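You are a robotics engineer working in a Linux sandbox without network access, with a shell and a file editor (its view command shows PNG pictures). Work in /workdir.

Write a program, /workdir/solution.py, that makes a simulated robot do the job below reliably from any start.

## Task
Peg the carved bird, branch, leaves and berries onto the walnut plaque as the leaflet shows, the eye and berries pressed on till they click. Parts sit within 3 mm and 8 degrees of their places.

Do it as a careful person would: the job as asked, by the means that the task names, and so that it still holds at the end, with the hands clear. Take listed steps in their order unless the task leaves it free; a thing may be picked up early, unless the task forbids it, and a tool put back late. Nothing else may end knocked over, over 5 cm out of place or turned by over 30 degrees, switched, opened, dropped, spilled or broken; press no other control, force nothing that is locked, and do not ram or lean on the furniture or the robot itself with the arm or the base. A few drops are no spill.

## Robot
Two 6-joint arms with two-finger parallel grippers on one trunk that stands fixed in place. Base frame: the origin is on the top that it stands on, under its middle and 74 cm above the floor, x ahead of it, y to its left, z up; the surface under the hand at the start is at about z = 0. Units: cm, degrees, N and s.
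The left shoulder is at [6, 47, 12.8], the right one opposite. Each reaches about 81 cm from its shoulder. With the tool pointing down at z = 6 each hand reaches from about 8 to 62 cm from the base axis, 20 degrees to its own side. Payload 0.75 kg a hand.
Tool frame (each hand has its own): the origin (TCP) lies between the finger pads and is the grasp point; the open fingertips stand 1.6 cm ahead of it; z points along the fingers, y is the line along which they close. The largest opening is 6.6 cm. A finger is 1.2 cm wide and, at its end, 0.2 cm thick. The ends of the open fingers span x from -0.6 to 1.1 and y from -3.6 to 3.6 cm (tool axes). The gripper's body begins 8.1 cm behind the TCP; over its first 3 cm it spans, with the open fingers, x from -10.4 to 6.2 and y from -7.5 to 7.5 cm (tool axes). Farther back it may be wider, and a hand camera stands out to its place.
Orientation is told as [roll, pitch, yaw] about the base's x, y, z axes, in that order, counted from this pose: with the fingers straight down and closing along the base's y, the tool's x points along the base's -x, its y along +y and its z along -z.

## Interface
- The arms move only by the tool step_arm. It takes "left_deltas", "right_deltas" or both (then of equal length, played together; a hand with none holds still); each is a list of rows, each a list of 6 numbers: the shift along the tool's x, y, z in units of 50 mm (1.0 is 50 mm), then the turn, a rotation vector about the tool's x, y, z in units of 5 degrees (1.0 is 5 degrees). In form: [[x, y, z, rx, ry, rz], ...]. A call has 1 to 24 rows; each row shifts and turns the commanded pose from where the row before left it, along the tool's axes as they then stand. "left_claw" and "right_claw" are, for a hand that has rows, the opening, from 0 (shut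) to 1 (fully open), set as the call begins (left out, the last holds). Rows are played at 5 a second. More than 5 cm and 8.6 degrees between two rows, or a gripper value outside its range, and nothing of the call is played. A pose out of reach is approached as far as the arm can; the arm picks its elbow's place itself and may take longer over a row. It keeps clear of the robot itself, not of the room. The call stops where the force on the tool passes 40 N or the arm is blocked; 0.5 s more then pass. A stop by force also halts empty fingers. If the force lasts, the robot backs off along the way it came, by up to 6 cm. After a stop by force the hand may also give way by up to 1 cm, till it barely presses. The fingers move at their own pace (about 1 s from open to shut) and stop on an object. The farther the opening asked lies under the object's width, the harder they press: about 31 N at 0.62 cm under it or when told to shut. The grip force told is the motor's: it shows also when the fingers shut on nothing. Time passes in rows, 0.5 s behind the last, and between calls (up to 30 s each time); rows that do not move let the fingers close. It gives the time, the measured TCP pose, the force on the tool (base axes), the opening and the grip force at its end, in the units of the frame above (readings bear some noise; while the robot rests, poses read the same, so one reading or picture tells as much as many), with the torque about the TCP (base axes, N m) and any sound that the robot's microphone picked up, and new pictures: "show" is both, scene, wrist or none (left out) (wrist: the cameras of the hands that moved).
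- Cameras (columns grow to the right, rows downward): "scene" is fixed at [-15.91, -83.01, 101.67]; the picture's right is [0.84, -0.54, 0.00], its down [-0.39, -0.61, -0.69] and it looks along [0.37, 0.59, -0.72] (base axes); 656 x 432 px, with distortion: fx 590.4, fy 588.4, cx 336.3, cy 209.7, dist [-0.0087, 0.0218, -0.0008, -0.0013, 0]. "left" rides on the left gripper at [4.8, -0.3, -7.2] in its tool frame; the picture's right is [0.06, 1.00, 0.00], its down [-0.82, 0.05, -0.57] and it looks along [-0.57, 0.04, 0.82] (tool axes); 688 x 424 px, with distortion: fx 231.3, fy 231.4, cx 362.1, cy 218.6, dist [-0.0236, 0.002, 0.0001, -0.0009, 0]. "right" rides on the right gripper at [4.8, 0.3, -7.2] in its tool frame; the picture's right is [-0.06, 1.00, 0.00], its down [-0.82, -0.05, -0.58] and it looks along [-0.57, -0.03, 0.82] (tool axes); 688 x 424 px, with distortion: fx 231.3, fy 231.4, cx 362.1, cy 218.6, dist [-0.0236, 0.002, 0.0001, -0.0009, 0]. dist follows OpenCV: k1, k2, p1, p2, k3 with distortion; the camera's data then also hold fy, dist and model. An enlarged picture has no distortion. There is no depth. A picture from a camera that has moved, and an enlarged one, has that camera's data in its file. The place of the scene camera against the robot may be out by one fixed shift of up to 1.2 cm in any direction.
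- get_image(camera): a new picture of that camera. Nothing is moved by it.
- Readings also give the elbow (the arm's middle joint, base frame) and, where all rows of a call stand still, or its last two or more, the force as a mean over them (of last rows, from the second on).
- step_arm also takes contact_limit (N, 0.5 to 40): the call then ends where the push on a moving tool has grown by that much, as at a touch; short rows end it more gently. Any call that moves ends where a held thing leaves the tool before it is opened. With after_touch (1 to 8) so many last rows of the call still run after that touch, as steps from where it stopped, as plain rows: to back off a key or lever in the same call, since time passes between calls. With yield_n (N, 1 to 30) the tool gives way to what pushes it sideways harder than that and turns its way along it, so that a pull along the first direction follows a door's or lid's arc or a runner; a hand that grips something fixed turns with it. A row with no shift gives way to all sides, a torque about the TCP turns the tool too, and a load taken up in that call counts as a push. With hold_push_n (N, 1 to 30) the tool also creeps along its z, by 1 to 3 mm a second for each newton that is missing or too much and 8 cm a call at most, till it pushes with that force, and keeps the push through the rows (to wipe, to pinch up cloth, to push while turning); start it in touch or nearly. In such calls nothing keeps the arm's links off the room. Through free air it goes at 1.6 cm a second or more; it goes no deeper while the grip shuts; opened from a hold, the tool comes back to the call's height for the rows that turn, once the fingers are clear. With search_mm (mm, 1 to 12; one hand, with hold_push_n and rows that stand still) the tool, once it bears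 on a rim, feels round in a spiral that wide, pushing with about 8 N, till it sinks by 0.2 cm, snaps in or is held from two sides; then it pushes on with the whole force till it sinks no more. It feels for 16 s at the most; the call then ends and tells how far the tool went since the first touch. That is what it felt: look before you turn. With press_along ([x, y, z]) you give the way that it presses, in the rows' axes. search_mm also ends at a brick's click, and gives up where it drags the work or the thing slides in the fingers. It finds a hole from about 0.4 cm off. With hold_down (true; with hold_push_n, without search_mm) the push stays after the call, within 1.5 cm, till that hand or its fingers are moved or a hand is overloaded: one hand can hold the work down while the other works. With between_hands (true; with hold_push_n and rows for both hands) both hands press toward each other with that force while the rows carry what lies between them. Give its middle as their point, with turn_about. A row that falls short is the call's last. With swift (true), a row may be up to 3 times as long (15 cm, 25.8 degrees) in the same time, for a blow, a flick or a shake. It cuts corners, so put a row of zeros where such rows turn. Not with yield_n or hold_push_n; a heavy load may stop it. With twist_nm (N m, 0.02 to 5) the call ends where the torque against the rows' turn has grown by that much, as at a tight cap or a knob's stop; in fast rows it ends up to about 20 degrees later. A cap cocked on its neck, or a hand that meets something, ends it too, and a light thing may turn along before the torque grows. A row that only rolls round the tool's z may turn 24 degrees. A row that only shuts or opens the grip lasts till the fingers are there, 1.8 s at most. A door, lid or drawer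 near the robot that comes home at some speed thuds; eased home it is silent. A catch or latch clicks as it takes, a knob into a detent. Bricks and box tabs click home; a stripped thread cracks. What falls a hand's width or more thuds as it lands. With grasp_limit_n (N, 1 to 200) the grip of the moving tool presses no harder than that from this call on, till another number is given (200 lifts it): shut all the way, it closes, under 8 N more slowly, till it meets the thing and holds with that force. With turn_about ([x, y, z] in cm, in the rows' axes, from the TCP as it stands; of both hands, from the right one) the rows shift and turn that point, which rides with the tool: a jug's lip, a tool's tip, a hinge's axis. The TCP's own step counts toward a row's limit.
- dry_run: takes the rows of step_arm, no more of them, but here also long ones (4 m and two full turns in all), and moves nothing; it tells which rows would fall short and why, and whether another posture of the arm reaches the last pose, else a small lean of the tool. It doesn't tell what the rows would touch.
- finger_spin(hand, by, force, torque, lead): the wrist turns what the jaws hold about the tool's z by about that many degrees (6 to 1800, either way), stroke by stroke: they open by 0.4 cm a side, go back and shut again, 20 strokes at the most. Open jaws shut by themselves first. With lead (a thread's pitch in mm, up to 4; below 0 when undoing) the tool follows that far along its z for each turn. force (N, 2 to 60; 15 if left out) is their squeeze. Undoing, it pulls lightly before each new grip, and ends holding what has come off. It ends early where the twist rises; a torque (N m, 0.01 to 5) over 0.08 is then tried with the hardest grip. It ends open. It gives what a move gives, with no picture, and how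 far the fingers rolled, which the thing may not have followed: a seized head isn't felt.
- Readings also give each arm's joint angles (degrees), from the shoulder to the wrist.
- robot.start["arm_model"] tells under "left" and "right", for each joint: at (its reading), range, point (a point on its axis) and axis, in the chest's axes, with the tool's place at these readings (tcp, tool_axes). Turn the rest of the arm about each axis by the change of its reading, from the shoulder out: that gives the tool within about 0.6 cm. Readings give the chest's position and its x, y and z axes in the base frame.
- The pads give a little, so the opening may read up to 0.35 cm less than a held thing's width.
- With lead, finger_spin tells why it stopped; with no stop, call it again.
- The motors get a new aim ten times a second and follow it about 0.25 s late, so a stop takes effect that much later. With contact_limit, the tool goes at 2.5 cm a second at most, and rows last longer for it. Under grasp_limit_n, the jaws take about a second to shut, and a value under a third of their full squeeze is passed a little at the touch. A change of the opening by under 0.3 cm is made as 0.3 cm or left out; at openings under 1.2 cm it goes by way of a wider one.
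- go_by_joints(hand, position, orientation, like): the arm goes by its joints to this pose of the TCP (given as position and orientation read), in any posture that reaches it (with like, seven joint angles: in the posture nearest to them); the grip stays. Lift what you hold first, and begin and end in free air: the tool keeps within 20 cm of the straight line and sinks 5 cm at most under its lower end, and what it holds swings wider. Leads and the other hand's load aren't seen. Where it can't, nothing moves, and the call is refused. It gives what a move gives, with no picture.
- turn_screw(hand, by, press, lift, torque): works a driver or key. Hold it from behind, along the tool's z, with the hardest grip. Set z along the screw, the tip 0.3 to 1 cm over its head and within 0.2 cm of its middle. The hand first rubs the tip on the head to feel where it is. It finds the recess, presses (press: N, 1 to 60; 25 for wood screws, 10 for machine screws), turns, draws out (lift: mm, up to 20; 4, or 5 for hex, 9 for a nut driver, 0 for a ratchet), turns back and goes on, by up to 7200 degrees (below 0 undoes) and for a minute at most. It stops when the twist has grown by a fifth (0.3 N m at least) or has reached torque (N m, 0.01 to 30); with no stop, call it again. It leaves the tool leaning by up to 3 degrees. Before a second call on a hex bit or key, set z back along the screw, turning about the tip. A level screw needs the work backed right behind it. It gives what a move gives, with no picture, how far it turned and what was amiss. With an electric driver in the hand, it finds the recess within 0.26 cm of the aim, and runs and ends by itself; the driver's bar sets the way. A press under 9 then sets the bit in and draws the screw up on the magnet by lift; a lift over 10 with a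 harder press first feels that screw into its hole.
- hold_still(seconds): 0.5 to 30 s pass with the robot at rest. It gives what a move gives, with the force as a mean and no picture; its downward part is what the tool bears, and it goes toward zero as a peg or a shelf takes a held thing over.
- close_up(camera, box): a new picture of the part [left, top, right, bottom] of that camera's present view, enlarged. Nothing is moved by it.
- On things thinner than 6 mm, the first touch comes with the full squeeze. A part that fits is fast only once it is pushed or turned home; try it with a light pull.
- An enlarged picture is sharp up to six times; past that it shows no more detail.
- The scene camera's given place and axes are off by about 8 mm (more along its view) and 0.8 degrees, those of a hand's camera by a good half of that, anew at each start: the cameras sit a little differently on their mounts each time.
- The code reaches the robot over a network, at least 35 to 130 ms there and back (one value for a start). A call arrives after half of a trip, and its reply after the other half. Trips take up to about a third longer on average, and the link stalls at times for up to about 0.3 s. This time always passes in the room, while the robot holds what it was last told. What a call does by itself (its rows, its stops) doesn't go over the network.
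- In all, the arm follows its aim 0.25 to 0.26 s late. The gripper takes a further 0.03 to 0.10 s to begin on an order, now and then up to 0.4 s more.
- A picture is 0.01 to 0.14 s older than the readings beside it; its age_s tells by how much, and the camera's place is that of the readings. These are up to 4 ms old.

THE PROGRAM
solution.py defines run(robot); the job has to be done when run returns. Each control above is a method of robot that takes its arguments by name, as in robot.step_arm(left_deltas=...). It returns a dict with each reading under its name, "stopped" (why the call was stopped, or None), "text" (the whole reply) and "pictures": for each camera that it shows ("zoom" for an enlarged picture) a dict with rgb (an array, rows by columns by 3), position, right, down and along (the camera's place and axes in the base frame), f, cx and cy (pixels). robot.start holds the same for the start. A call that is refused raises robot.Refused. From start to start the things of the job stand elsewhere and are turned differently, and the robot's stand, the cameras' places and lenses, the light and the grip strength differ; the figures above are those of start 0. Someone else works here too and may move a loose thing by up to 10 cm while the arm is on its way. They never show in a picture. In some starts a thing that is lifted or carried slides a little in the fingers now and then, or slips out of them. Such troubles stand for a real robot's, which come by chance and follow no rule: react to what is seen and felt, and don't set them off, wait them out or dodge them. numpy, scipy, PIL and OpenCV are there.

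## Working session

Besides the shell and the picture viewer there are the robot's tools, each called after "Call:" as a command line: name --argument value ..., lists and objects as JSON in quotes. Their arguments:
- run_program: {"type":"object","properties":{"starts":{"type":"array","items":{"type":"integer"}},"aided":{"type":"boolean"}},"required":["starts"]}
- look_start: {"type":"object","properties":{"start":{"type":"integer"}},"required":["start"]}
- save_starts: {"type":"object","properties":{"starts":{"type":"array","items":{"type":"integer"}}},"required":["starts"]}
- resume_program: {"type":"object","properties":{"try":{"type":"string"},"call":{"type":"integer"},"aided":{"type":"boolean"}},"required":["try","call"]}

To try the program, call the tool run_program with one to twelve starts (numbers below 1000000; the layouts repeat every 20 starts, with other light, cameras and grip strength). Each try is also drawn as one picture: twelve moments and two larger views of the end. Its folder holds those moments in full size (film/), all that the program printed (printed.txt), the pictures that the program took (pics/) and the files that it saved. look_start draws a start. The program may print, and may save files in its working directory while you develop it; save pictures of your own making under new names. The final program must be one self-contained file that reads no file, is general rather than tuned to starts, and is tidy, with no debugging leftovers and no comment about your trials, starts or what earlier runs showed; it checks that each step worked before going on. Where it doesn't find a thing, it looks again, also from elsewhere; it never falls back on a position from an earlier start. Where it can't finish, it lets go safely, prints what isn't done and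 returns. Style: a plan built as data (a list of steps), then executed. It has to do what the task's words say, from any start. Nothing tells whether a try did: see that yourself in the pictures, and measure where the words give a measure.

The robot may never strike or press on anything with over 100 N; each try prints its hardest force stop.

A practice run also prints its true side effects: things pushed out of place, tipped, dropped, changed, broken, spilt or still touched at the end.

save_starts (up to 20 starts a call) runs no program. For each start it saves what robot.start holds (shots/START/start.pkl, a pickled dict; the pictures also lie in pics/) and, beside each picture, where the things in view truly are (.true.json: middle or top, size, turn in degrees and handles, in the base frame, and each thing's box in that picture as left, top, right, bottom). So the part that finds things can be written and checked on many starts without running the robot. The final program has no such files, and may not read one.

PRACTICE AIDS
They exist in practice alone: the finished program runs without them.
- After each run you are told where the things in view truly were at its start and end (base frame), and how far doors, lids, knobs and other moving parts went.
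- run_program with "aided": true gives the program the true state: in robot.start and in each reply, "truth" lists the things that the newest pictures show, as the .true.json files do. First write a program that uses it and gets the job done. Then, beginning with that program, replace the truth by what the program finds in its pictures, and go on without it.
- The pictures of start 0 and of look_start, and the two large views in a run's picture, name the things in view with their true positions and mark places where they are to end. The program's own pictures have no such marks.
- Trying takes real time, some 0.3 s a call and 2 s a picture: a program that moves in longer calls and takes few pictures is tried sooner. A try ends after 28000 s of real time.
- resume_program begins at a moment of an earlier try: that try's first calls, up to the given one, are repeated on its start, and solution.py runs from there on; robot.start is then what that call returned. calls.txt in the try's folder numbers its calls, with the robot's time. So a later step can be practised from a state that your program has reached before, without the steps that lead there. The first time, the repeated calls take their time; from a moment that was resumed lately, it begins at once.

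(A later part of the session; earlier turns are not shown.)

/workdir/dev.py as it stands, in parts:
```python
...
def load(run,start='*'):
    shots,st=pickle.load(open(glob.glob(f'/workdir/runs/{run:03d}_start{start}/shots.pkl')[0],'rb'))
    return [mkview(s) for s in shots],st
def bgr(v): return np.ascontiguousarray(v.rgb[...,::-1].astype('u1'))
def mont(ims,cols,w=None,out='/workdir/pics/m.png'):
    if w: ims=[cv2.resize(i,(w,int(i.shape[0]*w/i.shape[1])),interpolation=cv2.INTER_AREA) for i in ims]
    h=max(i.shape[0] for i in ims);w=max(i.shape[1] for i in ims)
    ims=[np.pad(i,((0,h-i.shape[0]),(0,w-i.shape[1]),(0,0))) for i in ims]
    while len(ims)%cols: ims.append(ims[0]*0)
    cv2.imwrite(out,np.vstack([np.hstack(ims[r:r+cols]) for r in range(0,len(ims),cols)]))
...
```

```bash
cd /workdir && ls && ls runs && cat build.sh && cat src/*.py
```

```text
an1.py
an2.py
an3.py
an4.py
ba1.pkl
ba1.py
ba2.py
ba3.pkl
ba3.py
ba4.py
build.sh
cal.pkl
dev.py
dev_base.py
e1.py
exp.py
fing.py
kin.py
mont.py
pics
runs
shots
solution.py
src
start0
summ.py
vis0.py
002_start4
003_start6
004_start6
005_start6
006_start6
007_start0
007_start1
007_start13
007_start16
007_start2
007_start34
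007_start7
007_start9
#!/bin/bash
# build.sh [extra files] : concatenates src into solution.py
cd /workdir; cat src/*.py "$@" > solution.py
"""Peg the carved bird, branch, leaves and berries onto the walnut plaque.

Lengths are in cm.  A pose is a 4 x 4 matrix; a twist is a shift followed by a rotation vector.
"""
from dataclasses import dataclass, field

import cv2
import numpy as np
from scipy.ndimage import gaussian_filter1d
from scipy.spatial.transform import Rotation

DEG = np.pi / 180
UP = np.array([0.0, 0.0, 1.0])


class Setback(Exception):
    """A step did not work this time."""


# ------------------------------------------------------------------------------------ geometry

def turn(vector):
    return cv2.Rodrigues(np.asarray(vector, float))[0]


def turn_vector(rotation):
    return Rotation.from_matrix(rotation).as_rotvec()


def pose(rotation=None, position=(0, 0, 0)):
    result = np.eye(4)
    if rotation is not None:
        result[:3, :3] = rotation
    result[:3, 3] = position
    return result


def flat_pose(x, y, z, yaw):
    return pose(turn([0, 0, yaw]), (x, y, z))


def shift(x, y, z):
    return pose(None, (x, y, z))


def inv(T):
    return pose(T[:3, :3].T, -T[:3, :3].T @ T[:3, 3])


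def twist(T):
    return np.r_[T[:3, 3], turn_vector(T[:3, :3])]


def from_twist(x):
    return pose(turn(x[3:]), x[:3])


def apply(T, points):
    return np.asarray(points, float) @ T[:3, :3].T + T[:3, 3]


def unit(v):
    v = np.asarray(v, float)
    return v / (np.linalg.norm(v, axis=-1, keepdims=True) + 1e-12)


def yaw_of(T):
    return np.arctan2(T[1, 0] - T[0, 1], T[0, 0] + T[1, 1])


def tilt_of(T):
    return np.arccos(np.clip(T[2, 2], -1, 1))


def wrap(angle):
    return (angle + np.pi) % (2 * np.pi) - np.pi


def lift(xy, z):
    """Plane points as points in space at height z."""
    xy = np.asarray(xy, float)
    return np.concatenate([xy, np.broadcast_to(z, xy.shape[:-1])[..., None]], -1)


def hand_pose(position, yaw=0.0, pitch=0.0):
    """A tool pose with the fingers down; a positive pitch swings the camera side up."""
    return pose(turn([0, 0, yaw]) @ turn([0, pitch, 0]) @ np.diag([-1.0, 1, -1]), position)


# ----------------------------------------------------------------------------------- the plaque
# Plaque frame: origin in the middle of its face, x to the right and y upward as in the leaflet.

PLAQUE_TOP = 3.0
LEAF_INLAY = np.array([(2.455, 0), (1.15, -0.81), (-0.245, -1.157), (-1.55, -0.905), (-2.455, 0),
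                       (-1.55, 0.905), (-0.245, 1.157), (1.15, 0.81)])
LEAF_PLACES = [(-8.475, 5.085, 130), (-8.092, 0.048, 160), (6.236, 5.46, 49.8), (9.461, 1.021, 10),
               (9.232, -5.032, -35.1)]
INLAYS = {
    "branch": [(-11.272, -4.169), (-6.022, -2.67), (-1.626, -2.078), (-0.133, -2.08), (0.166, -3.801),
               (-1.633, -3.798), (-5.865, -4.296), (-10.87, -5.584)],
    "tail": [(0.369, -1.931), (2.076, -1.934), (4.277, -6.612), (2.874, -6.911), (1.481, -6.61)],
    "body": [(-4.113, 6.145), (-2.955, 6.691), (-2.105, 7.334), (-1.204, 7.445), (-0.548, 7.178),
             (-0.161, 6.573), (0.262, 4.656), (1.125, 3.473), (1.828, 2.302), (2.2, 1.124), (2.297, 0.003),
             (2.228, -1.198), (2.008, -1.662), (1.185, -1.446), (0.393, -1.517), (-0.674, -1.713),
             (-1.596, -1.111), (-2.551, -0.224), (-2.963, 0.642), (-3.348, 1.614), (-3.581, 3.026),
             (-3.546, 4.22), (-3.376, 5.304)],
    **{f"leaf {i + 1}": apply(flat_pose(x, y, 0, yaw * DEG), lift(LEAF_INLAY, 0))[:, :2]
       for i, (x, y, yaw) in enumerate(LEAF_PLACES)},
}
TWIGS = [[(-6.902, 3.175), (-5.828, 1.218), (-5.748, -0.746), (-5.238, -2.363)],
         [(-4.45, -4.217), (-5.043, -6.179)],
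         [(4.701, 3.595), (4.397, 2.004), (4.701, -0.41), (5.399, -2.201), (7.235, -3.633)],
         [(2.779, -1.205), (7.022, 0.607)]]


# -------------------------------------------------------------------------------------- pictures

class View:
    """An undistorted picture with the camera's pose as the robot reads it."""

    def __init__(self, picture):
        self.rgb = picture["rgb"].astype(np.float32)
        self.f = picture["f"]
        self.centre = np.array([picture["cx"], picture["cy"]])
        axes = np.array([picture["right"], picture["down"], picture["along"]]).T
        self.read = pose(Rotation.from_matrix(axes).as_matrix(), picture["position"])
        self.camera = self.read
        self.hidden = np.zeros(self.rgb.shape[:2], np.uint8)

    def project(self, points):
        """Pixels of points that are given in the camera's frame."""
        return points[..., :2] / np.maximum(points[..., 2:], 0.5) * self.f + self.centre

    def ground(self, pixels, z):
        """Where the rays through these pixels meet the level z."""
        rays = lift((np.asarray(pixels) - self.centre) / self.f, 1.0) @ self.camera[:3, :3].T
        return self.camera[:3, 3] + rays * (z - self.camera[2, 3]) / np.minimum(rays[..., 2:], -1e-3)

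    def shows(self, pixels, mask=None, margin=3):
        height, width = self.hidden.shape
        inside = ((pixels > margin) & (pixels < [width - 1 - margin, height - 1 - margin])).all(-1)
        column, row = np.moveaxis(np.where(inside[..., None], pixels + 0.5, 0).astype(int), -1, 0)
        return inside & ((self.hidden if mask is None else mask)[row, column] == 0)


def sample(image, pixels):
    pixels = pixels.astype(np.float32)
    return cv2.remap(image, pixels[..., 0], pixels[..., 1], cv2.INTER_CUBIC, borderMode=cv2.BORDER_REPLICATE)


def peak(profiles, score):
    """The best-scoring local maximum of each profile: its place in samples and its score."""
    inner = profiles[:, 1:-1]
    score = np.where((inner >= profiles[:, :-2]) & (inner >= profiles[:, 2:]), score[:, 1:-1], -1)
    rows, best = np.arange(len(profiles)), score.argmax(1) + 1
    before, at, after = (profiles[rows, best + k] for k in (-1, 0, 1))
    return best + np.clip(0.5 * (before - after) / (before - 2 * at + after - 1e-9), -0.5, 0.5), score.max(1)


def image_normals(view, T, points, tangents):
    pixels = view.project(apply(T, points))
    along = unit(view.project(apply(T, points + 0.01 * tangents)) - pixels)
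    return pixels, along[:, ::-1] * [1, -1]


@dataclass
class Matches:
    """Model points, and for each the line in the picture on which it was found."""
    points: np.ndarray
    pixels: np.ndarray
    normals: np.ndarray
    sigmas: np.ndarray

    @staticmethod
    def join(groups):
        return Matches(*(np.concatenate([getattr(g, name) for g in groups])
                         for name in ("points", "pixels", "normals", "sigmas")))

    def errors(self, view, T):
        return ((self.pixels - view.project(apply(T, self.points))) * self.normals).sum(1)


def solve_pose(view, T, matches, prior, prior_weight, scale):
    """Robust least squares for a model's pose in the camera's frame; gives it with its information."""
    for _ in range(4):
        X = apply(T, matches.points)
        slope = np.c_[matches.normals, -(matches.normals * X[:, :2]).sum(1) / X[:, 2]] * view.f / X[:, 2:]
        slope = slope @ T[:3, :3]
        J = np.c_[slope, np.cross(matches.points, slope)]
        errors = matches.errors(view, T)
        weights = 1 / (matches.sigmas ** 2 * (1 + (errors / scale) ** 2) ** 2 * max(scale, 1) ** 2)
        information = J.T @ (J * weights[:, None])
        pull = J.T @ (weights * errors) + prior_weight @ twist(inv(T) @ prior)
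        T = T @ from_twist(np.linalg.solve(information + prior_weight, pull))
    return T, information


def pose_weight(position, tilt, yaw=None):
    """Information matrix of a pose that is known to within these amounts."""
    return np.diag(1 / np.r_[np.broadcast_to(position, 3), tilt, tilt, yaw or tilt] ** 2)


# ------------------------------------------------------------------------------ seeing the plaque

def plaque_lines(covered=()):
    """Start, end and width of each inlaid line that no part lies on."""
    lines = [(a, b, 0.2) for twig in TWIGS for a, b in zip(twig, twig[1:])]
    for name, outline in INLAYS.items():
        if name not in covered:
            lines += [(a, b, 0.07) for a, b in zip(outline, np.roll(outline, -1, 0))]
    return [(np.array(a), np.array(b), width) for a, b, width in lines]


def line_samples(lines, step=0.2):
    rows = []
    for a, b, width in lines:
        length = np.linalg.norm(b - a)
        rows += [(*(a + (b - a) * t / length), 0, *unit(b - a), 0, width) for t in np.arange(0.15, length - 0.15, step)]
    rows = np.array(rows)
    return rows[:, :3], rows[:, 3:6], rows[:, 6]


def match_lines(view, T, samples, reach, mask=None):
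    """Look for the bright inlay within reach of each sample; also tells how many samples were in view."""
    points, tangents, widths = samples
    seen = view.shows(view.project(apply(T, points)), mask, 6) & (apply(T, points)[:, 2] > 1)
    points, tangents, widths = points[seen], tangents[seen], widths[seen]
    if not len(points):
        return Matches(points, np.zeros((0, 2)), np.zeros((0, 2)), widths), 0
    across = np.cross(UP, tangents)
    offsets = np.arange(-reach - 0.26, reach + 0.27, 0.02)
    strip = points[:, None] + across[:, None] * offsets[:, None]
    light = sum(sample(view.rgb[..., 1], view.project(apply(T, strip + k * tangents[:, None])))
                for k in (-0.06, 0, 0.06))
    light = np.log(np.maximum(light, 0) + 20)
    narrow, broad = (gaussian_filter1d(light, sigma, axis=1) for sigma in (1.5, 3))
    middle = np.where(widths[:, None] < 0.1, narrow, broad)[:, 12:-12]
    place, contrast = peak(middle, middle - np.maximum(narrow[:, :-24], narrow[:, 24:]))
    found = points + across * (offsets[12] + 0.02 * place)[:, None]
    pixels, normals = image_normals(view, T, found, tangents)
    good = contrast > 0.2
    return Matches(points[good], pixels[good], normals[good], np.full(good.sum(), 0.7)), len(points)


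def search_plaque(view, around, span, yaws):
    """Template search for the inlay pattern in the levelled picture; gives a score and the plaque's pose."""
    scale = 8
    steps = np.arange(-span * scale, span * scale) / scale
    grid = lift(np.stack(np.meshgrid(steps + around[0], steps + around[1]), -1), PLAQUE_TOP)
    X = apply(inv(view.camera), grid)
    pixels = view.project(X)
    light = np.log(view.rgb[..., 1] + 10)
    ridges = np.minimum(cv2.morphologyEx(light, cv2.MORPH_TOPHAT, np.ones((9, 9))), 0.4)
    ridges = sample(cv2.GaussianBlur(ridges, (0, 0), 1), pixels) * (view.shows(pixels) & (X[..., 2] > 1))
    ridges = cv2.GaussianBlur(ridges.astype(np.float32), (0, 0), 1.2)
    ridges -= cv2.GaussianBlur(ridges, (0, 0), 4)
    half, best = 13 * scale, (-np.inf,)
    for yaw in yaws:
        for size in (0.94, 1.0, 1.06):
            template = np.zeros((2 * half + 1,) * 2, np.float32)
            for a, b, _ in plaque_lines():
                ends = apply(flat_pose(0, 0, 0, yaw), lift([a, b], 0))[:, :2] * size * scale + half
                cv2.line(template, *map(tuple, np.rint(ends * 16).astype(int)), 1, 1, cv2.LINE_8, 4)
            template = cv2.GaussianBlur(template, (0, 0), 1)
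            _, score, _, corner = cv2.minMaxLoc(cv2.matchTemplate(ridges, template / template.sum(), cv2.TM_CCORR))
            best = max(best, (score, yaw, size, corner))
    score, yaw, size, corner = best
    centre = lift((np.array(corner) + half) / scale - span + around[:2], PLAQUE_TOP)
    eye = view.camera[:3, 3]
    return score, flat_pose(*(eye + (centre - eye) / size), yaw)


def fit_plaque(view, T, weight, reaches=(0.6, 0.5, 0.35, 0.2, 0.12, 0.1)):
    """Refine the bare plaque's pose in the camera's frame; gives it, its information and the share of lines found."""
    samples, prior = line_samples(plaque_lines()), T
    for reach in reaches:
        matches, count = match_lines(view, T, samples, reach)
        T, information = solve_pose(view, T, matches, prior, weight, max(1, 0.5 * reach * view.f / T[2, 3]))
    return T, information, (abs(matches.errors(view, T)) < 1).sum() / max(count, 100)


# -------------------------------------------------------------------------------------- the arms

JOINTS = [0, 1, 3, 4, 5, 6]


class Chain:
    """Forward and inverse kinematics of an arm, as its motors read it."""

    def __init__(self, start, side):
        model, chest = start["arm_model"][side], [0, 0, start["chest position"][2]]
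        self.zero = np.radians(model["at"])[JOINTS]
        self.limits = np.radians(model["range"])[JOINTS]
        self.points = np.array(model["point"])[JOINTS] + chest
        self.axes = unit(np.array(model["axis"])[JOINTS])
        self.tool = pose(Rotation.from_matrix(np.transpose(model["tool_axes"])).as_matrix(), np.add(model["tcp"], chest))

    def frames(self, q):
        """The tool's pose, and each joint's axis and a point on it."""
        R, p, axes, points = np.eye(3), np.zeros(3), [], []
        for axis, point, angle in zip(self.axes, self.points, q - self.zero):
            axes.append(R @ axis)
            points.append(R @ point + p)
            R = R @ turn(axis * angle)
            p = points[-1] - R @ point
        return pose(R, p) @ self.tool, np.array(axes), np.array(points)

    def forward(self, q):
        return self.frames(q)[0]

    def jacobian(self, q):
        T, axes, points = self.frames(q)
        return T, np.r_[np.cross(axes, T[:3, 3] - points).T, axes.T]

    def inverse(self, goal, q):
        """The joints next to q that give this pose, or None."""
        q = np.array(q, float)
        for _ in range(30):
            T, J = self.jacobian(q)
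            error = np.r_[goal[:3, 3] - T[:3, 3], turn_vector(goal[:3, :3] @ T[:3, :3].T)]
            if abs(error).max() < 1e-5:
                return q
            step = np.linalg.solve(J.T @ J + 1e-6 * np.eye(6), J.T @ error)
            q += step / max(1, abs(step).max() / 0.5)
        return None


def read_tool(reply, side):
    rotation = Rotation.from_euler("xyz", reply[side + "_orientation"], degrees=True).as_matrix()
    return pose(rotation @ np.diag([-1.0, 1, -1]), reply[side + "_position"])
```

```bash
cd /workdir && cat exp.py e1.py dev.py fing.py
```

```text
import pickle
class Bot:
    def __init__(s,robot):
        s.robot=robot;s.r=robot.start;s.shots=[]
        s.chain={h:Chain(robot.start,h) for h in('left','right')}
        s.mount={h:inv(read_tool(robot.start,h))@View(robot.start['pictures'][h]).read for h in s.chain}
    def T(s,h): return read_tool(s.r,h)
    def q(s,h): return s.chain[h].inverse(s.T(h),np.radians(s.r[h+'_joint angles'])[JOINTS])
    def goto(s,h,T,**k):
        C=s.T(h);w=turn_vector(C[:3,:3].T@T[:3,:3]);d=T[:3,3]-C[:3,3]
        n=int(max(np.linalg.norm(d)/3.5,np.degrees(np.linalg.norm(w))/8))+1
        rows=[list((C[:3,:3]@turn(w*i/n)).T@d/n/5)+list(np.degrees(w)/n/5) for i in range(n)]+[[0.]*6]
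        for i in range(0,len(rows),24):
            s.r=s.robot.step_arm(**{h+'_deltas':rows[i:i+24]},**k)
            if s.r['stopped']: print('stopped',s.r['stopped']);break
    def claw(s,h,v,**k):
        s.r=s.robot.step_arm(**{h+'_deltas':[[0.]*6]*2,h+'_claw':v},**k)
    def zoom(s,h,box,tag=''):
        r=s.robot.close_up(camera=h,box=[int(b) for b in box]);p=dict(r['pictures']['zoom']);v=View(p)
        p['rgb']=cv2.imencode('.png',p['rgb'][...,::-1])[1]
        p.update(tag=tag,hand=h,read={k:v for k,v in s.r.items() if k not in('pictures','text','truth')},truth=r.get('truth'))
        s.shots.append(p);return v
    def zoom_at(s,h,P,half,tag=''):
        X=apply(inv(s.T(h)@s.mount[h]),P);x=X[:2]/X[2];r2=x@x;u=x*(1-.0236*r2+.002*r2*r2)*231.3+[362,218.6]
        a=max(half*231/X[2]*1.3,36);b=a*1.63
        box=np.array([u[0]-b,u[1]-a,u[0]+b,u[1]+a]);box=np.clip(box,0,[688,424,688,424])
        return s.zoom(h,box,tag)
    def save(s): pickle.dump((s.shots,{k:v for k,v in s.robot.start.items() if k!='pictures'}),open('shots.pkl','wb'))
def run(robot):
    b=Bot(robot)
    for h,sg in(('left',1),('right',-1)):
        b.goto(h,hand_pose([30,sg*30,22]))
    for h,sg in(('left',1),('right',-1)):
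        for x,y,z,yaw,pitch in[(33,3,15,0,0),(32,4,12,-90,0),(33,4,12,-170,0),(28,8,12,-60,-30),(30,10,10,-70,25)]:
            b.goto(h,hand_pose([x,sg*y,z],sg*yaw*DEG,pitch*DEG));b.zoom(h,[100,0,620,320],'cal')
        for x,y,z,yaw,pitch in[(46,17,20,0,0),(40,31,22,-20,0),(25,30,22,-30,0),(22,13,22,-60,10)]:
            b.goto(h,hand_pose([x,sg*y,z],sg*yaw*DEG,pitch*DEG));b.zoom(h,[60,0,660,360],'survey')
        b.goto(h,hand_pose([12,sg*16,12],sg*-90*DEG));
        for w in(1,.5,.15):
            b.claw(h,w);b.zoom(h,[220,110,500,280],'finger')
        b.claw(h,1)
        b.goto(h,hand_pose([30,sg*30,22]))
    b.save()
import glob,pickle,sys,time
for _f in sorted(glob.glob('/workdir/src/*.py')): exec(compile(open(_f).read(),_f,'exec'))
from scipy.optimize import least_squares
np.set_printoptions(precision=3,suppress=True,linewidth=200)
PLQ=flat_pose(32.7,0,3.0,-90*DEG)
def mkview(s):
    p=dict(s);p['rgb']=cv2.imdecode(s['rgb'],1)[...,::-1];v=View(p);v.s=s;v.tag=s.get('tag');v.hand=s.get('hand');return v
def load(run,start='*'):
    shots,st=pickle.load(open(glob.glob(f'/workdir/runs/{run:03d}_start{start}/shots.pkl')[0],'rb'))
    return [mkview(s) for s in shots],st
def bgr(v): return np.ascontiguousarray(v.rgb[...,::-1].astype('u1'))
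def mont(ims,cols,w=None,out='/workdir/pics/m.png'):
    if w: ims=[cv2.resize(i,(w,int(i.shape[0]*w/i.shape[1])),interpolation=cv2.INTER_AREA) for i in ims]
    h=max(i.shape[0] for i in ims);w=max(i.shape[1] for i in ims)
    ims=[np.pad(i,((0,h-i.shape[0]),(0,w-i.shape[1]),(0,0))) for i in ims]
    while len(ims)%cols: ims.append(ims[0]*0)
    cv2.imwrite(out,np.vstack([np.hstack(ims[r:r+cols]) for r in range(0,len(ims),cols)]))
def dots(im,px,c=(0,255,255),k=1,r=1):
    for u in px:
        if np.isfinite(u).all() and abs(u).max()<5000: cv2.circle(im,tuple(np.rint(((u+.5)*k-.5)*16).astype(int)),int(r*16),c,-1,cv2.LINE_AA,4)
def locate(v):
    sc,P=search_plaque(v,[32.7,0],16,np.radians(np.arange(-102,-77,2)))
    T,info,sh=fit_plaque(v,inv(v.camera)@P,pose_weight(2,6*DEG));v.camera=PLQ@inv(T);return sh
from dev import *
sets=[]
for s0 in (0,1,2,7,9,13,16,34):
    vs,st=load(7,s0)
    for h in('left','right'):
        f=[v for v in vs if v.hand==h and v.tag=='finger']
        for v in f: v.w=v.s['read'][h+'_gripper_width']
        sets.append([f,inv(f[0].read)@read_tool(f[0].s['read'],h)])
print([[v.w for v in f] for f,_ in sets[:6]])
def poly(x):
    # outer far up, outer tip, inner near tip, inner far tip, inner far up
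    return np.array([[x[0],x[1],-.5],[x[2],x[3],x[4]],[x[2],0,x[4]],[x[5],0,x[6]],[x[7],x[9],-.5]])
def fsamples(x,w):
    P=poly(x);pts=[];tan=[]
    for sg in(1,-1):
        Q=(P+[0,w/2+x[8],0])*[1,sg,1]
        for a,b,ts in((0,1,np.linspace(.1,.93,14)),(1,2,[.5]),(2,3,np.linspace(.15,.85,8)),(3,4,np.linspace(.07,.9,14))):
            for t in ts: pts.append(Q[a]+(Q[b]-Q[a])*t);tan.append(unit(Q[b]-Q[a])*sg)
    return np.array(pts),np.array(tan)
def meas(v,T,x,reach):
    P,t=fsamples(x,v.w);u,n=image_normals(v,T,P,t);off=np.arange(-reach-4,reach+4.1,.5)
    g=sample(v.rgb.mean(2),u[:,None]+n[:,None]*off[:,None]);d=gaussian_filter1d(g,2,axis=1,order=1)*SG
    sc=d/(gaussian_filter1d(g,2,axis=1)+10);pl,s=peak(d,sc)
    return u+n*(off[0]+.5*pl)[:,None],n,(s>.04)&v.shows(u)
SG=1
x=np.array([1.3,1.1,.8,.13,1.6,-.23,1.6,-.8,0.,.15])
def draw():
    ims=[]
    for f,T in sets[:3]:
        for v in f:
            im=bgr(v);P,t=fsamples(x,v.w);u,n=image_normals(v,T,P,t);dots(im,u);dots(im,u+n*5,(0,0,255));ims.append(im)
    mont(ims,3,600)
f,T=sets[0];v=f[0];k=688/600
cl=np.array([(136,108),(144,109),(150,157),(496,131),(481,177)])*k
def tri(a,b):
    r=least_squares(lambda p:np.r_[v.project(apply(T,[p[0],p[1]-3.3,p[2]]))-a,v.project(apply(T,[p[0],p[1]+3.3,p[2]]))-b],[0,0,1.6]);return r.x,r.fun
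print(tri(cl[1],cl[3]),tri(cl[2],cl[4]))
P,t=fsamples(x,v.w);u,n=image_normals(v,T,P,t);print(u[[0,14,18,30]],n[[0,14,18,30]])
SG=-1
x=np.array([1.3,1.1,.8,.13,1.6,-.23,1.6,-.8,0.,.15])
Ts=[T for f,T in sets]
def upd(T,y): return from_twist(np.r_[y[:3],y[3:]*DEG])@T
ys=np.zeros((len(sets),6))
for reach in(60,40,20,8,4,3):
    ms=[[meas(v,upd(T,y),x,reach) for v in f] for (f,T),y in zip(sets,ys)]
    def res1(i,y,x):
        f,T=sets[i];T=upd(T,y);o=[]
        for v,(u,n,ok) in zip(f,ms[i]):
            P,t=fsamples(x,v.w);o.append((((u-v.project(apply(T,P)))*n).sum(1))[ok])
        return np.r_[np.concatenate(o),y[:3]/.4*2,y[3:]/.3*2]
    from scipy.sparse import lil_matrix
    def f(z): return np.concatenate([res1(i,z[10+6*i:16+6*i],z[:10]) for i in range(len(sets))])
    ln=[len(res1(i,ys[i],x)) for i in range(len(sets))];sp=lil_matrix((sum(ln),10+ys.size));sp[:,:10]=1
    for i in range(len(sets)): sp[sum(ln[:i]):sum(ln[:i+1]),10+6*i:16+6*i]=1
    r=least_squares(f,np.r_[x,ys.ravel()],jac_sparsity=sp,loss='soft_l1',f_scale=max(reach/5,1),max_nfev=12,x_scale='jac')
    x=r.x[:10];ys=r.x[10:].reshape(-1,6);print(reach,x,np.percentile(abs(r.fun),[50,90,98]))
print(ys.round(2),ys.mean(0))
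for s,y in zip(sets,ys): s[1]=upd(s[1],y)
draw()
```

View /workdir/start0/pics/000_scene.png

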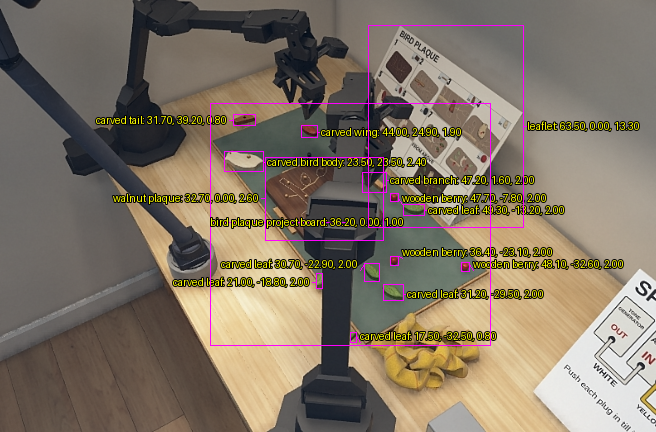

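```bash
cd /workdir && cat > t.py <<'E'
from dev import *
vs,st=load(7,0)
mont([bgr(v) for v in vs if v.tag=='survey'],2,688)
print([ (v.f,v.centre) for v in vs if v.tag=='survey'][:1])
print(vs[5].s['truth'])
E
python3 t.py
```

```text
[(251.6, array([344.7, 255.3]))]
[{'name': 'carved branch', 'centre': [47.2, 1.6, 2.0], 'size': [11.4, 3.5, 1.6], 'yaw': 81.0, 'tilt': 0, 'foot_top_z': [1.2, 2.8]}, {'name': 'carved bird body', 'centre': [23.5, 23.5, 2.4], 'size': [6.4, 9.1, 2.3], 'yaw': 16.0, 'tilt': 0, 'foot_top_z': [1.2, 3.5]}, {'name': 'carved tail', 'centre': [31.7, 39.2, 0.8], 'size': [3.9, 5.0, 1.5], 'yaw': -74.0, 'tilt': 180, 'foot_top_z': [0.0, 1.5]}, {'name': 'carved wing', 'centre': [44.0, 24.9, 1.9], 'size': [3.3, 5.2, 1.4], 'yaw': 171.0, 'tilt': 0, 'foot_top_z': [1.2, 2.6]}, {'name': 'carved leaf', 'centre': [21.0, -18.8, 2.0], 'size': [4.9, 2.3, 1.5], 'yaw': 28.0, 'tilt': 0, 'foot_top_z': [1.2, 2.7]}, {'name': 'carved leaf', 'centre': [30.7, -22.9, 2.0], 'size': [4.9, 2.3, 1.5], 'yaw': 92.0, 'tilt': 0, 'foot_top_z': [1.2, 2.7]}, {'name': 'carved leaf', 'centre': [17.5, -32.5, 0.8], 'size': [4.9, 2.3, 1.5], 'yaw': -14.0, 'tilt': 0, 'foot_top_z': [0.0, 1.5]}, {'name': 'carved leaf', 'centre': [31.2, -29.5, 2.0], 'size': [4.9, 2.3, 1.5], 'yaw': -70.0, 'tilt': 0, 'foot_top_z': [1.2, 2.7]}, {'name': 'carved leaf', 'centre': [49.3, -13.2, 2.0], 'size': [4.9, 2.3, 1.5], 'yaw': 136.0, 'tilt': 0, 'foot_top_z': [1.2, 2.7]}, {'name': 'eye bead', 'centre': [38.9, 16.5, 1.7], 'size': [1.0, 1.0, 1.0], 'yaw': -70.0, 'tilt': 0, 'foot_top_z': [1.2, 2.2]}, {'name': 'wooden berry', 'centre': [47.7, -7.8, 2.0], 'size': [1.6, 1.6, 1.6], 'yaw': 60.0, 'tilt': 0, 'foot_top_z': [1.2, 2.8]}, {'name': 'wooden berry', 'centre': [36.4, -23.1, 2.0], 'size': [1.6, 1.6, 1.6], 'yaw': -151.0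, 'tilt': 0, 'foot_top_z': [1.2, 2.8]}, {'name': 'wooden berry', 'centre': [48.1, -32.6, 2.0], 'size': [1.6, 1.6, 1.6], 'yaw': 175.0, 'tilt': 0, 'foot_top_z': [1.2, 2.8]}, {'name': 'duster', 'centre': [28.5, -44.2, 1.9], 'corners': [[21.3, -48.0, 1.4], [36.7, -49.9, 1.2], [38.8, -45.2, 0.3], [21.8, -36.1, 1.3]], 'top_z': 6.0, 'own_corners': [[37.2, -44.5, 0.1], [25.9, -50.6, 0.1], [28.7, -39.4, 0.1], [34.9, -42.9, 3.6]], 'lies_open': 0.17}, {'name': 'leaflet', 'centre': [63.5, 0.0, 13.3], 'size': [42.0, 19.3, 26.5], 'yaw': -90.0, 'tilt': 0, 'foot_top_z': [0.0, 26.5]}, {'name': 'bird plaque project board', 'centre': [36.2, 0.0, 1.0], 'size': [72.0, 32.0, 2.0], 'yaw': -90.0, 'tilt': 0, 'foot_top_z': [0.0, 2.0]}]
```

View /workdir/pics/m.png

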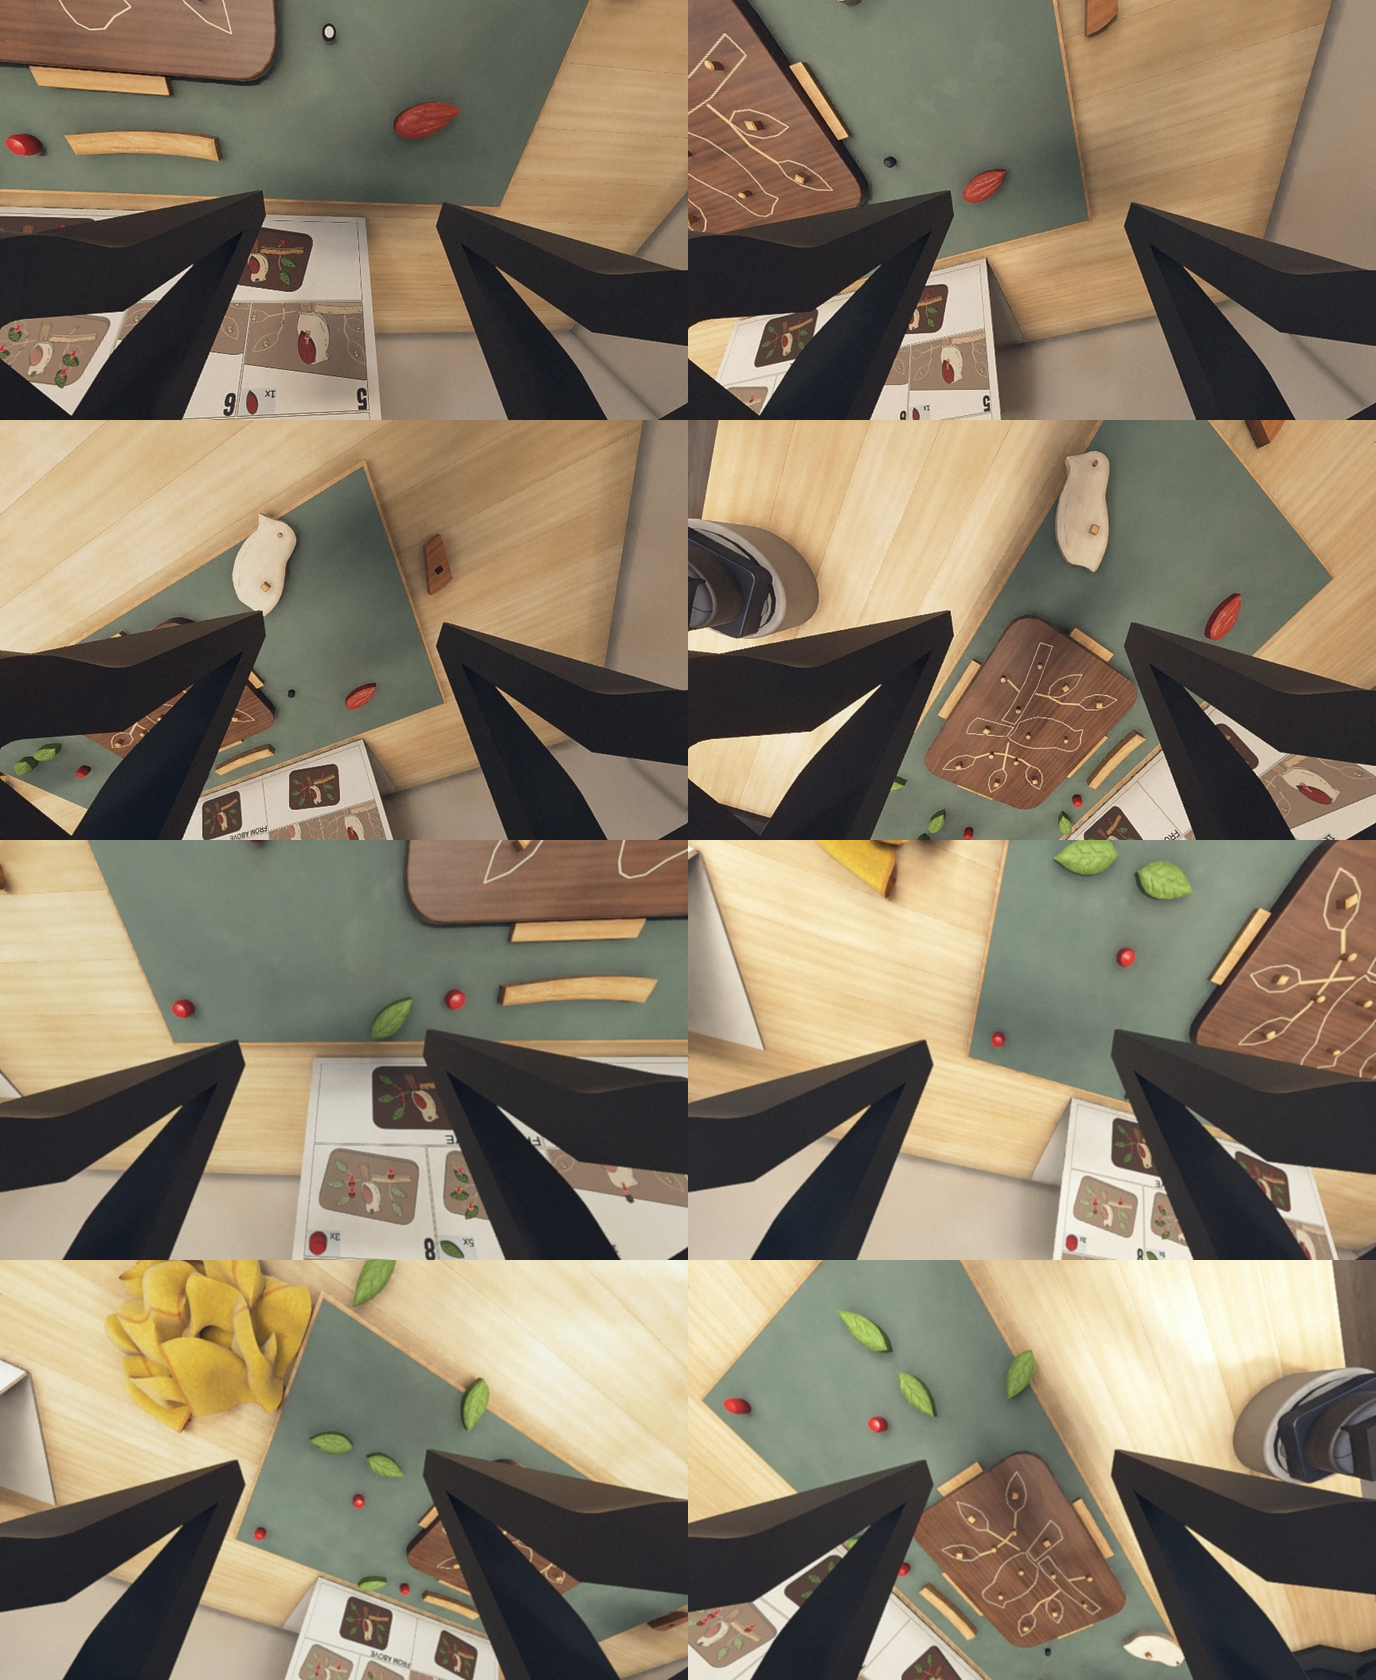

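```bash
cd /workdir && python3 - <<'E'
import pickle,numpy as np
np.set_printoptions(precision=3,suppress=True,linewidth=200)
s=pickle.load(open('shots/0/start.pkl','rb'))
print(s.keys())
for k,v in s['arm_model']['left'].items(): print(k,np.array(v).tolist())
print({k:(v if k!='rgb' else v.shape) for k,v in s['pictures']['left'].items()})
E
sed -n 1,60p ba4.py
```

```text
dict_keys(['stopped', 'text', 'time_s', 'left_position', 'left_orientation', 'left_contact_force', 'left_torque', 'left_gripper_width', 'left_finger_force', 'left_joint angles', 'left_elbow', 'right_position', 'right_orientation', 'right_contact_force', 'right_torque', 'right_gripper_width', 'right_finger_force', 'right_joint angles', 'right_elbow', 'chest position', 'chest axes', 'pictures', 'arm_model'])
at [52.57, 20.75, 0.0, 61.86, 0.05, 98.23, 52.47]
range [[-175.0, 175.0], [-104.0, 70.0], [0.0, 0.0], [2.0, 178.0], [-175.0, 175.0], [-105.0, 126.0], [-175.0, 175.0]]
point [[6.0, 47.0, -4.8], [6.0, 47.0, 0.0], [6.0, 47.0, 0.0], [15.84, 34.14, 25.95], [27.9, 18.39, 28.52], [33.92, 10.51, 29.81], [33.82, 10.63, 19.33]]
axis [[0.0, 0.0, -1.0], [0.7941, 0.6078, 0.0], [0.0, 0.0, 0.0], [0.7941, 0.6078, 0.0], [-0.6027, 0.7875, -0.1286], [0.7942, 0.6077, -0.0009], [0.0096, -0.0111, 0.9999]]
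slides [False, False, False, False, False, False, False]
tcp [33.74, 10.73, 9.83]
tool_axes [[-1.0, 0.001, 0.0088], [0.0011, 0.9999, 0.011], [-0.0088, 0.0111, -0.9999]]
{'position': array([29.03, 10.41, 29.83]), 'right': array([-0.059,  0.998,  0.012]), 'down': array([0.821, 0.042, 0.569]), 'along': array([ 0.567,  0.043, -0.822]), 'f': 231.3, 'cx': 362.1, 'cy': 218.6, 'fy': 231.4, 'dist': array([-0.024,  0.002,  0.   , -0.001,  0.   ]), 'model': 'radial', 'age_s': 0.028, 'rgb': (424, 688, 3)}
from ba1 import *
V,S,M,Ts=pickle.load(open('ba3.pkl','rb'))
idx={};i=0
for k,v in M.items(): idx[k]=slice(i,i+len(v));i+=len(v)
# plaque frame: x to the right of the picture (base -y), y up (base +x)
U=np.c_[-V[:,1],V[:,0]-32.7]
Ls=[]
for k in('la','lb','lc','ld','le'):
    L=U[idx[k]];d=L[0]-L[4];d/=np.linalg.norm(d);c=(L[0]+L[4])/2
    for _ in range(3):
        q=(L-c)@np.array([d,[-d[1],d[0]]]).T
        sym=(q+q[[0,7,6,5,4,3,2,1]]*[1,-1])/2
        r=least_squares(lambda x:((L-x[:2])@rv([0,0,x[2]])[:2,:2]-sym).ravel(),[*c,np.arctan2(d[1],d[0])]);c=r.x[:2];d=np.array([np.cos(r.x[2]),np.sin(r.x[2])])
    print(k,c,round(np.degrees(r.x[2]),2));Ls.append(q)
print(np.mean(Ls,0).round(3).tolist(),np.std(Ls,0).max())
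for k in list(M)[5:]: print(k,U[idx[k]].round(3).tolist())
```

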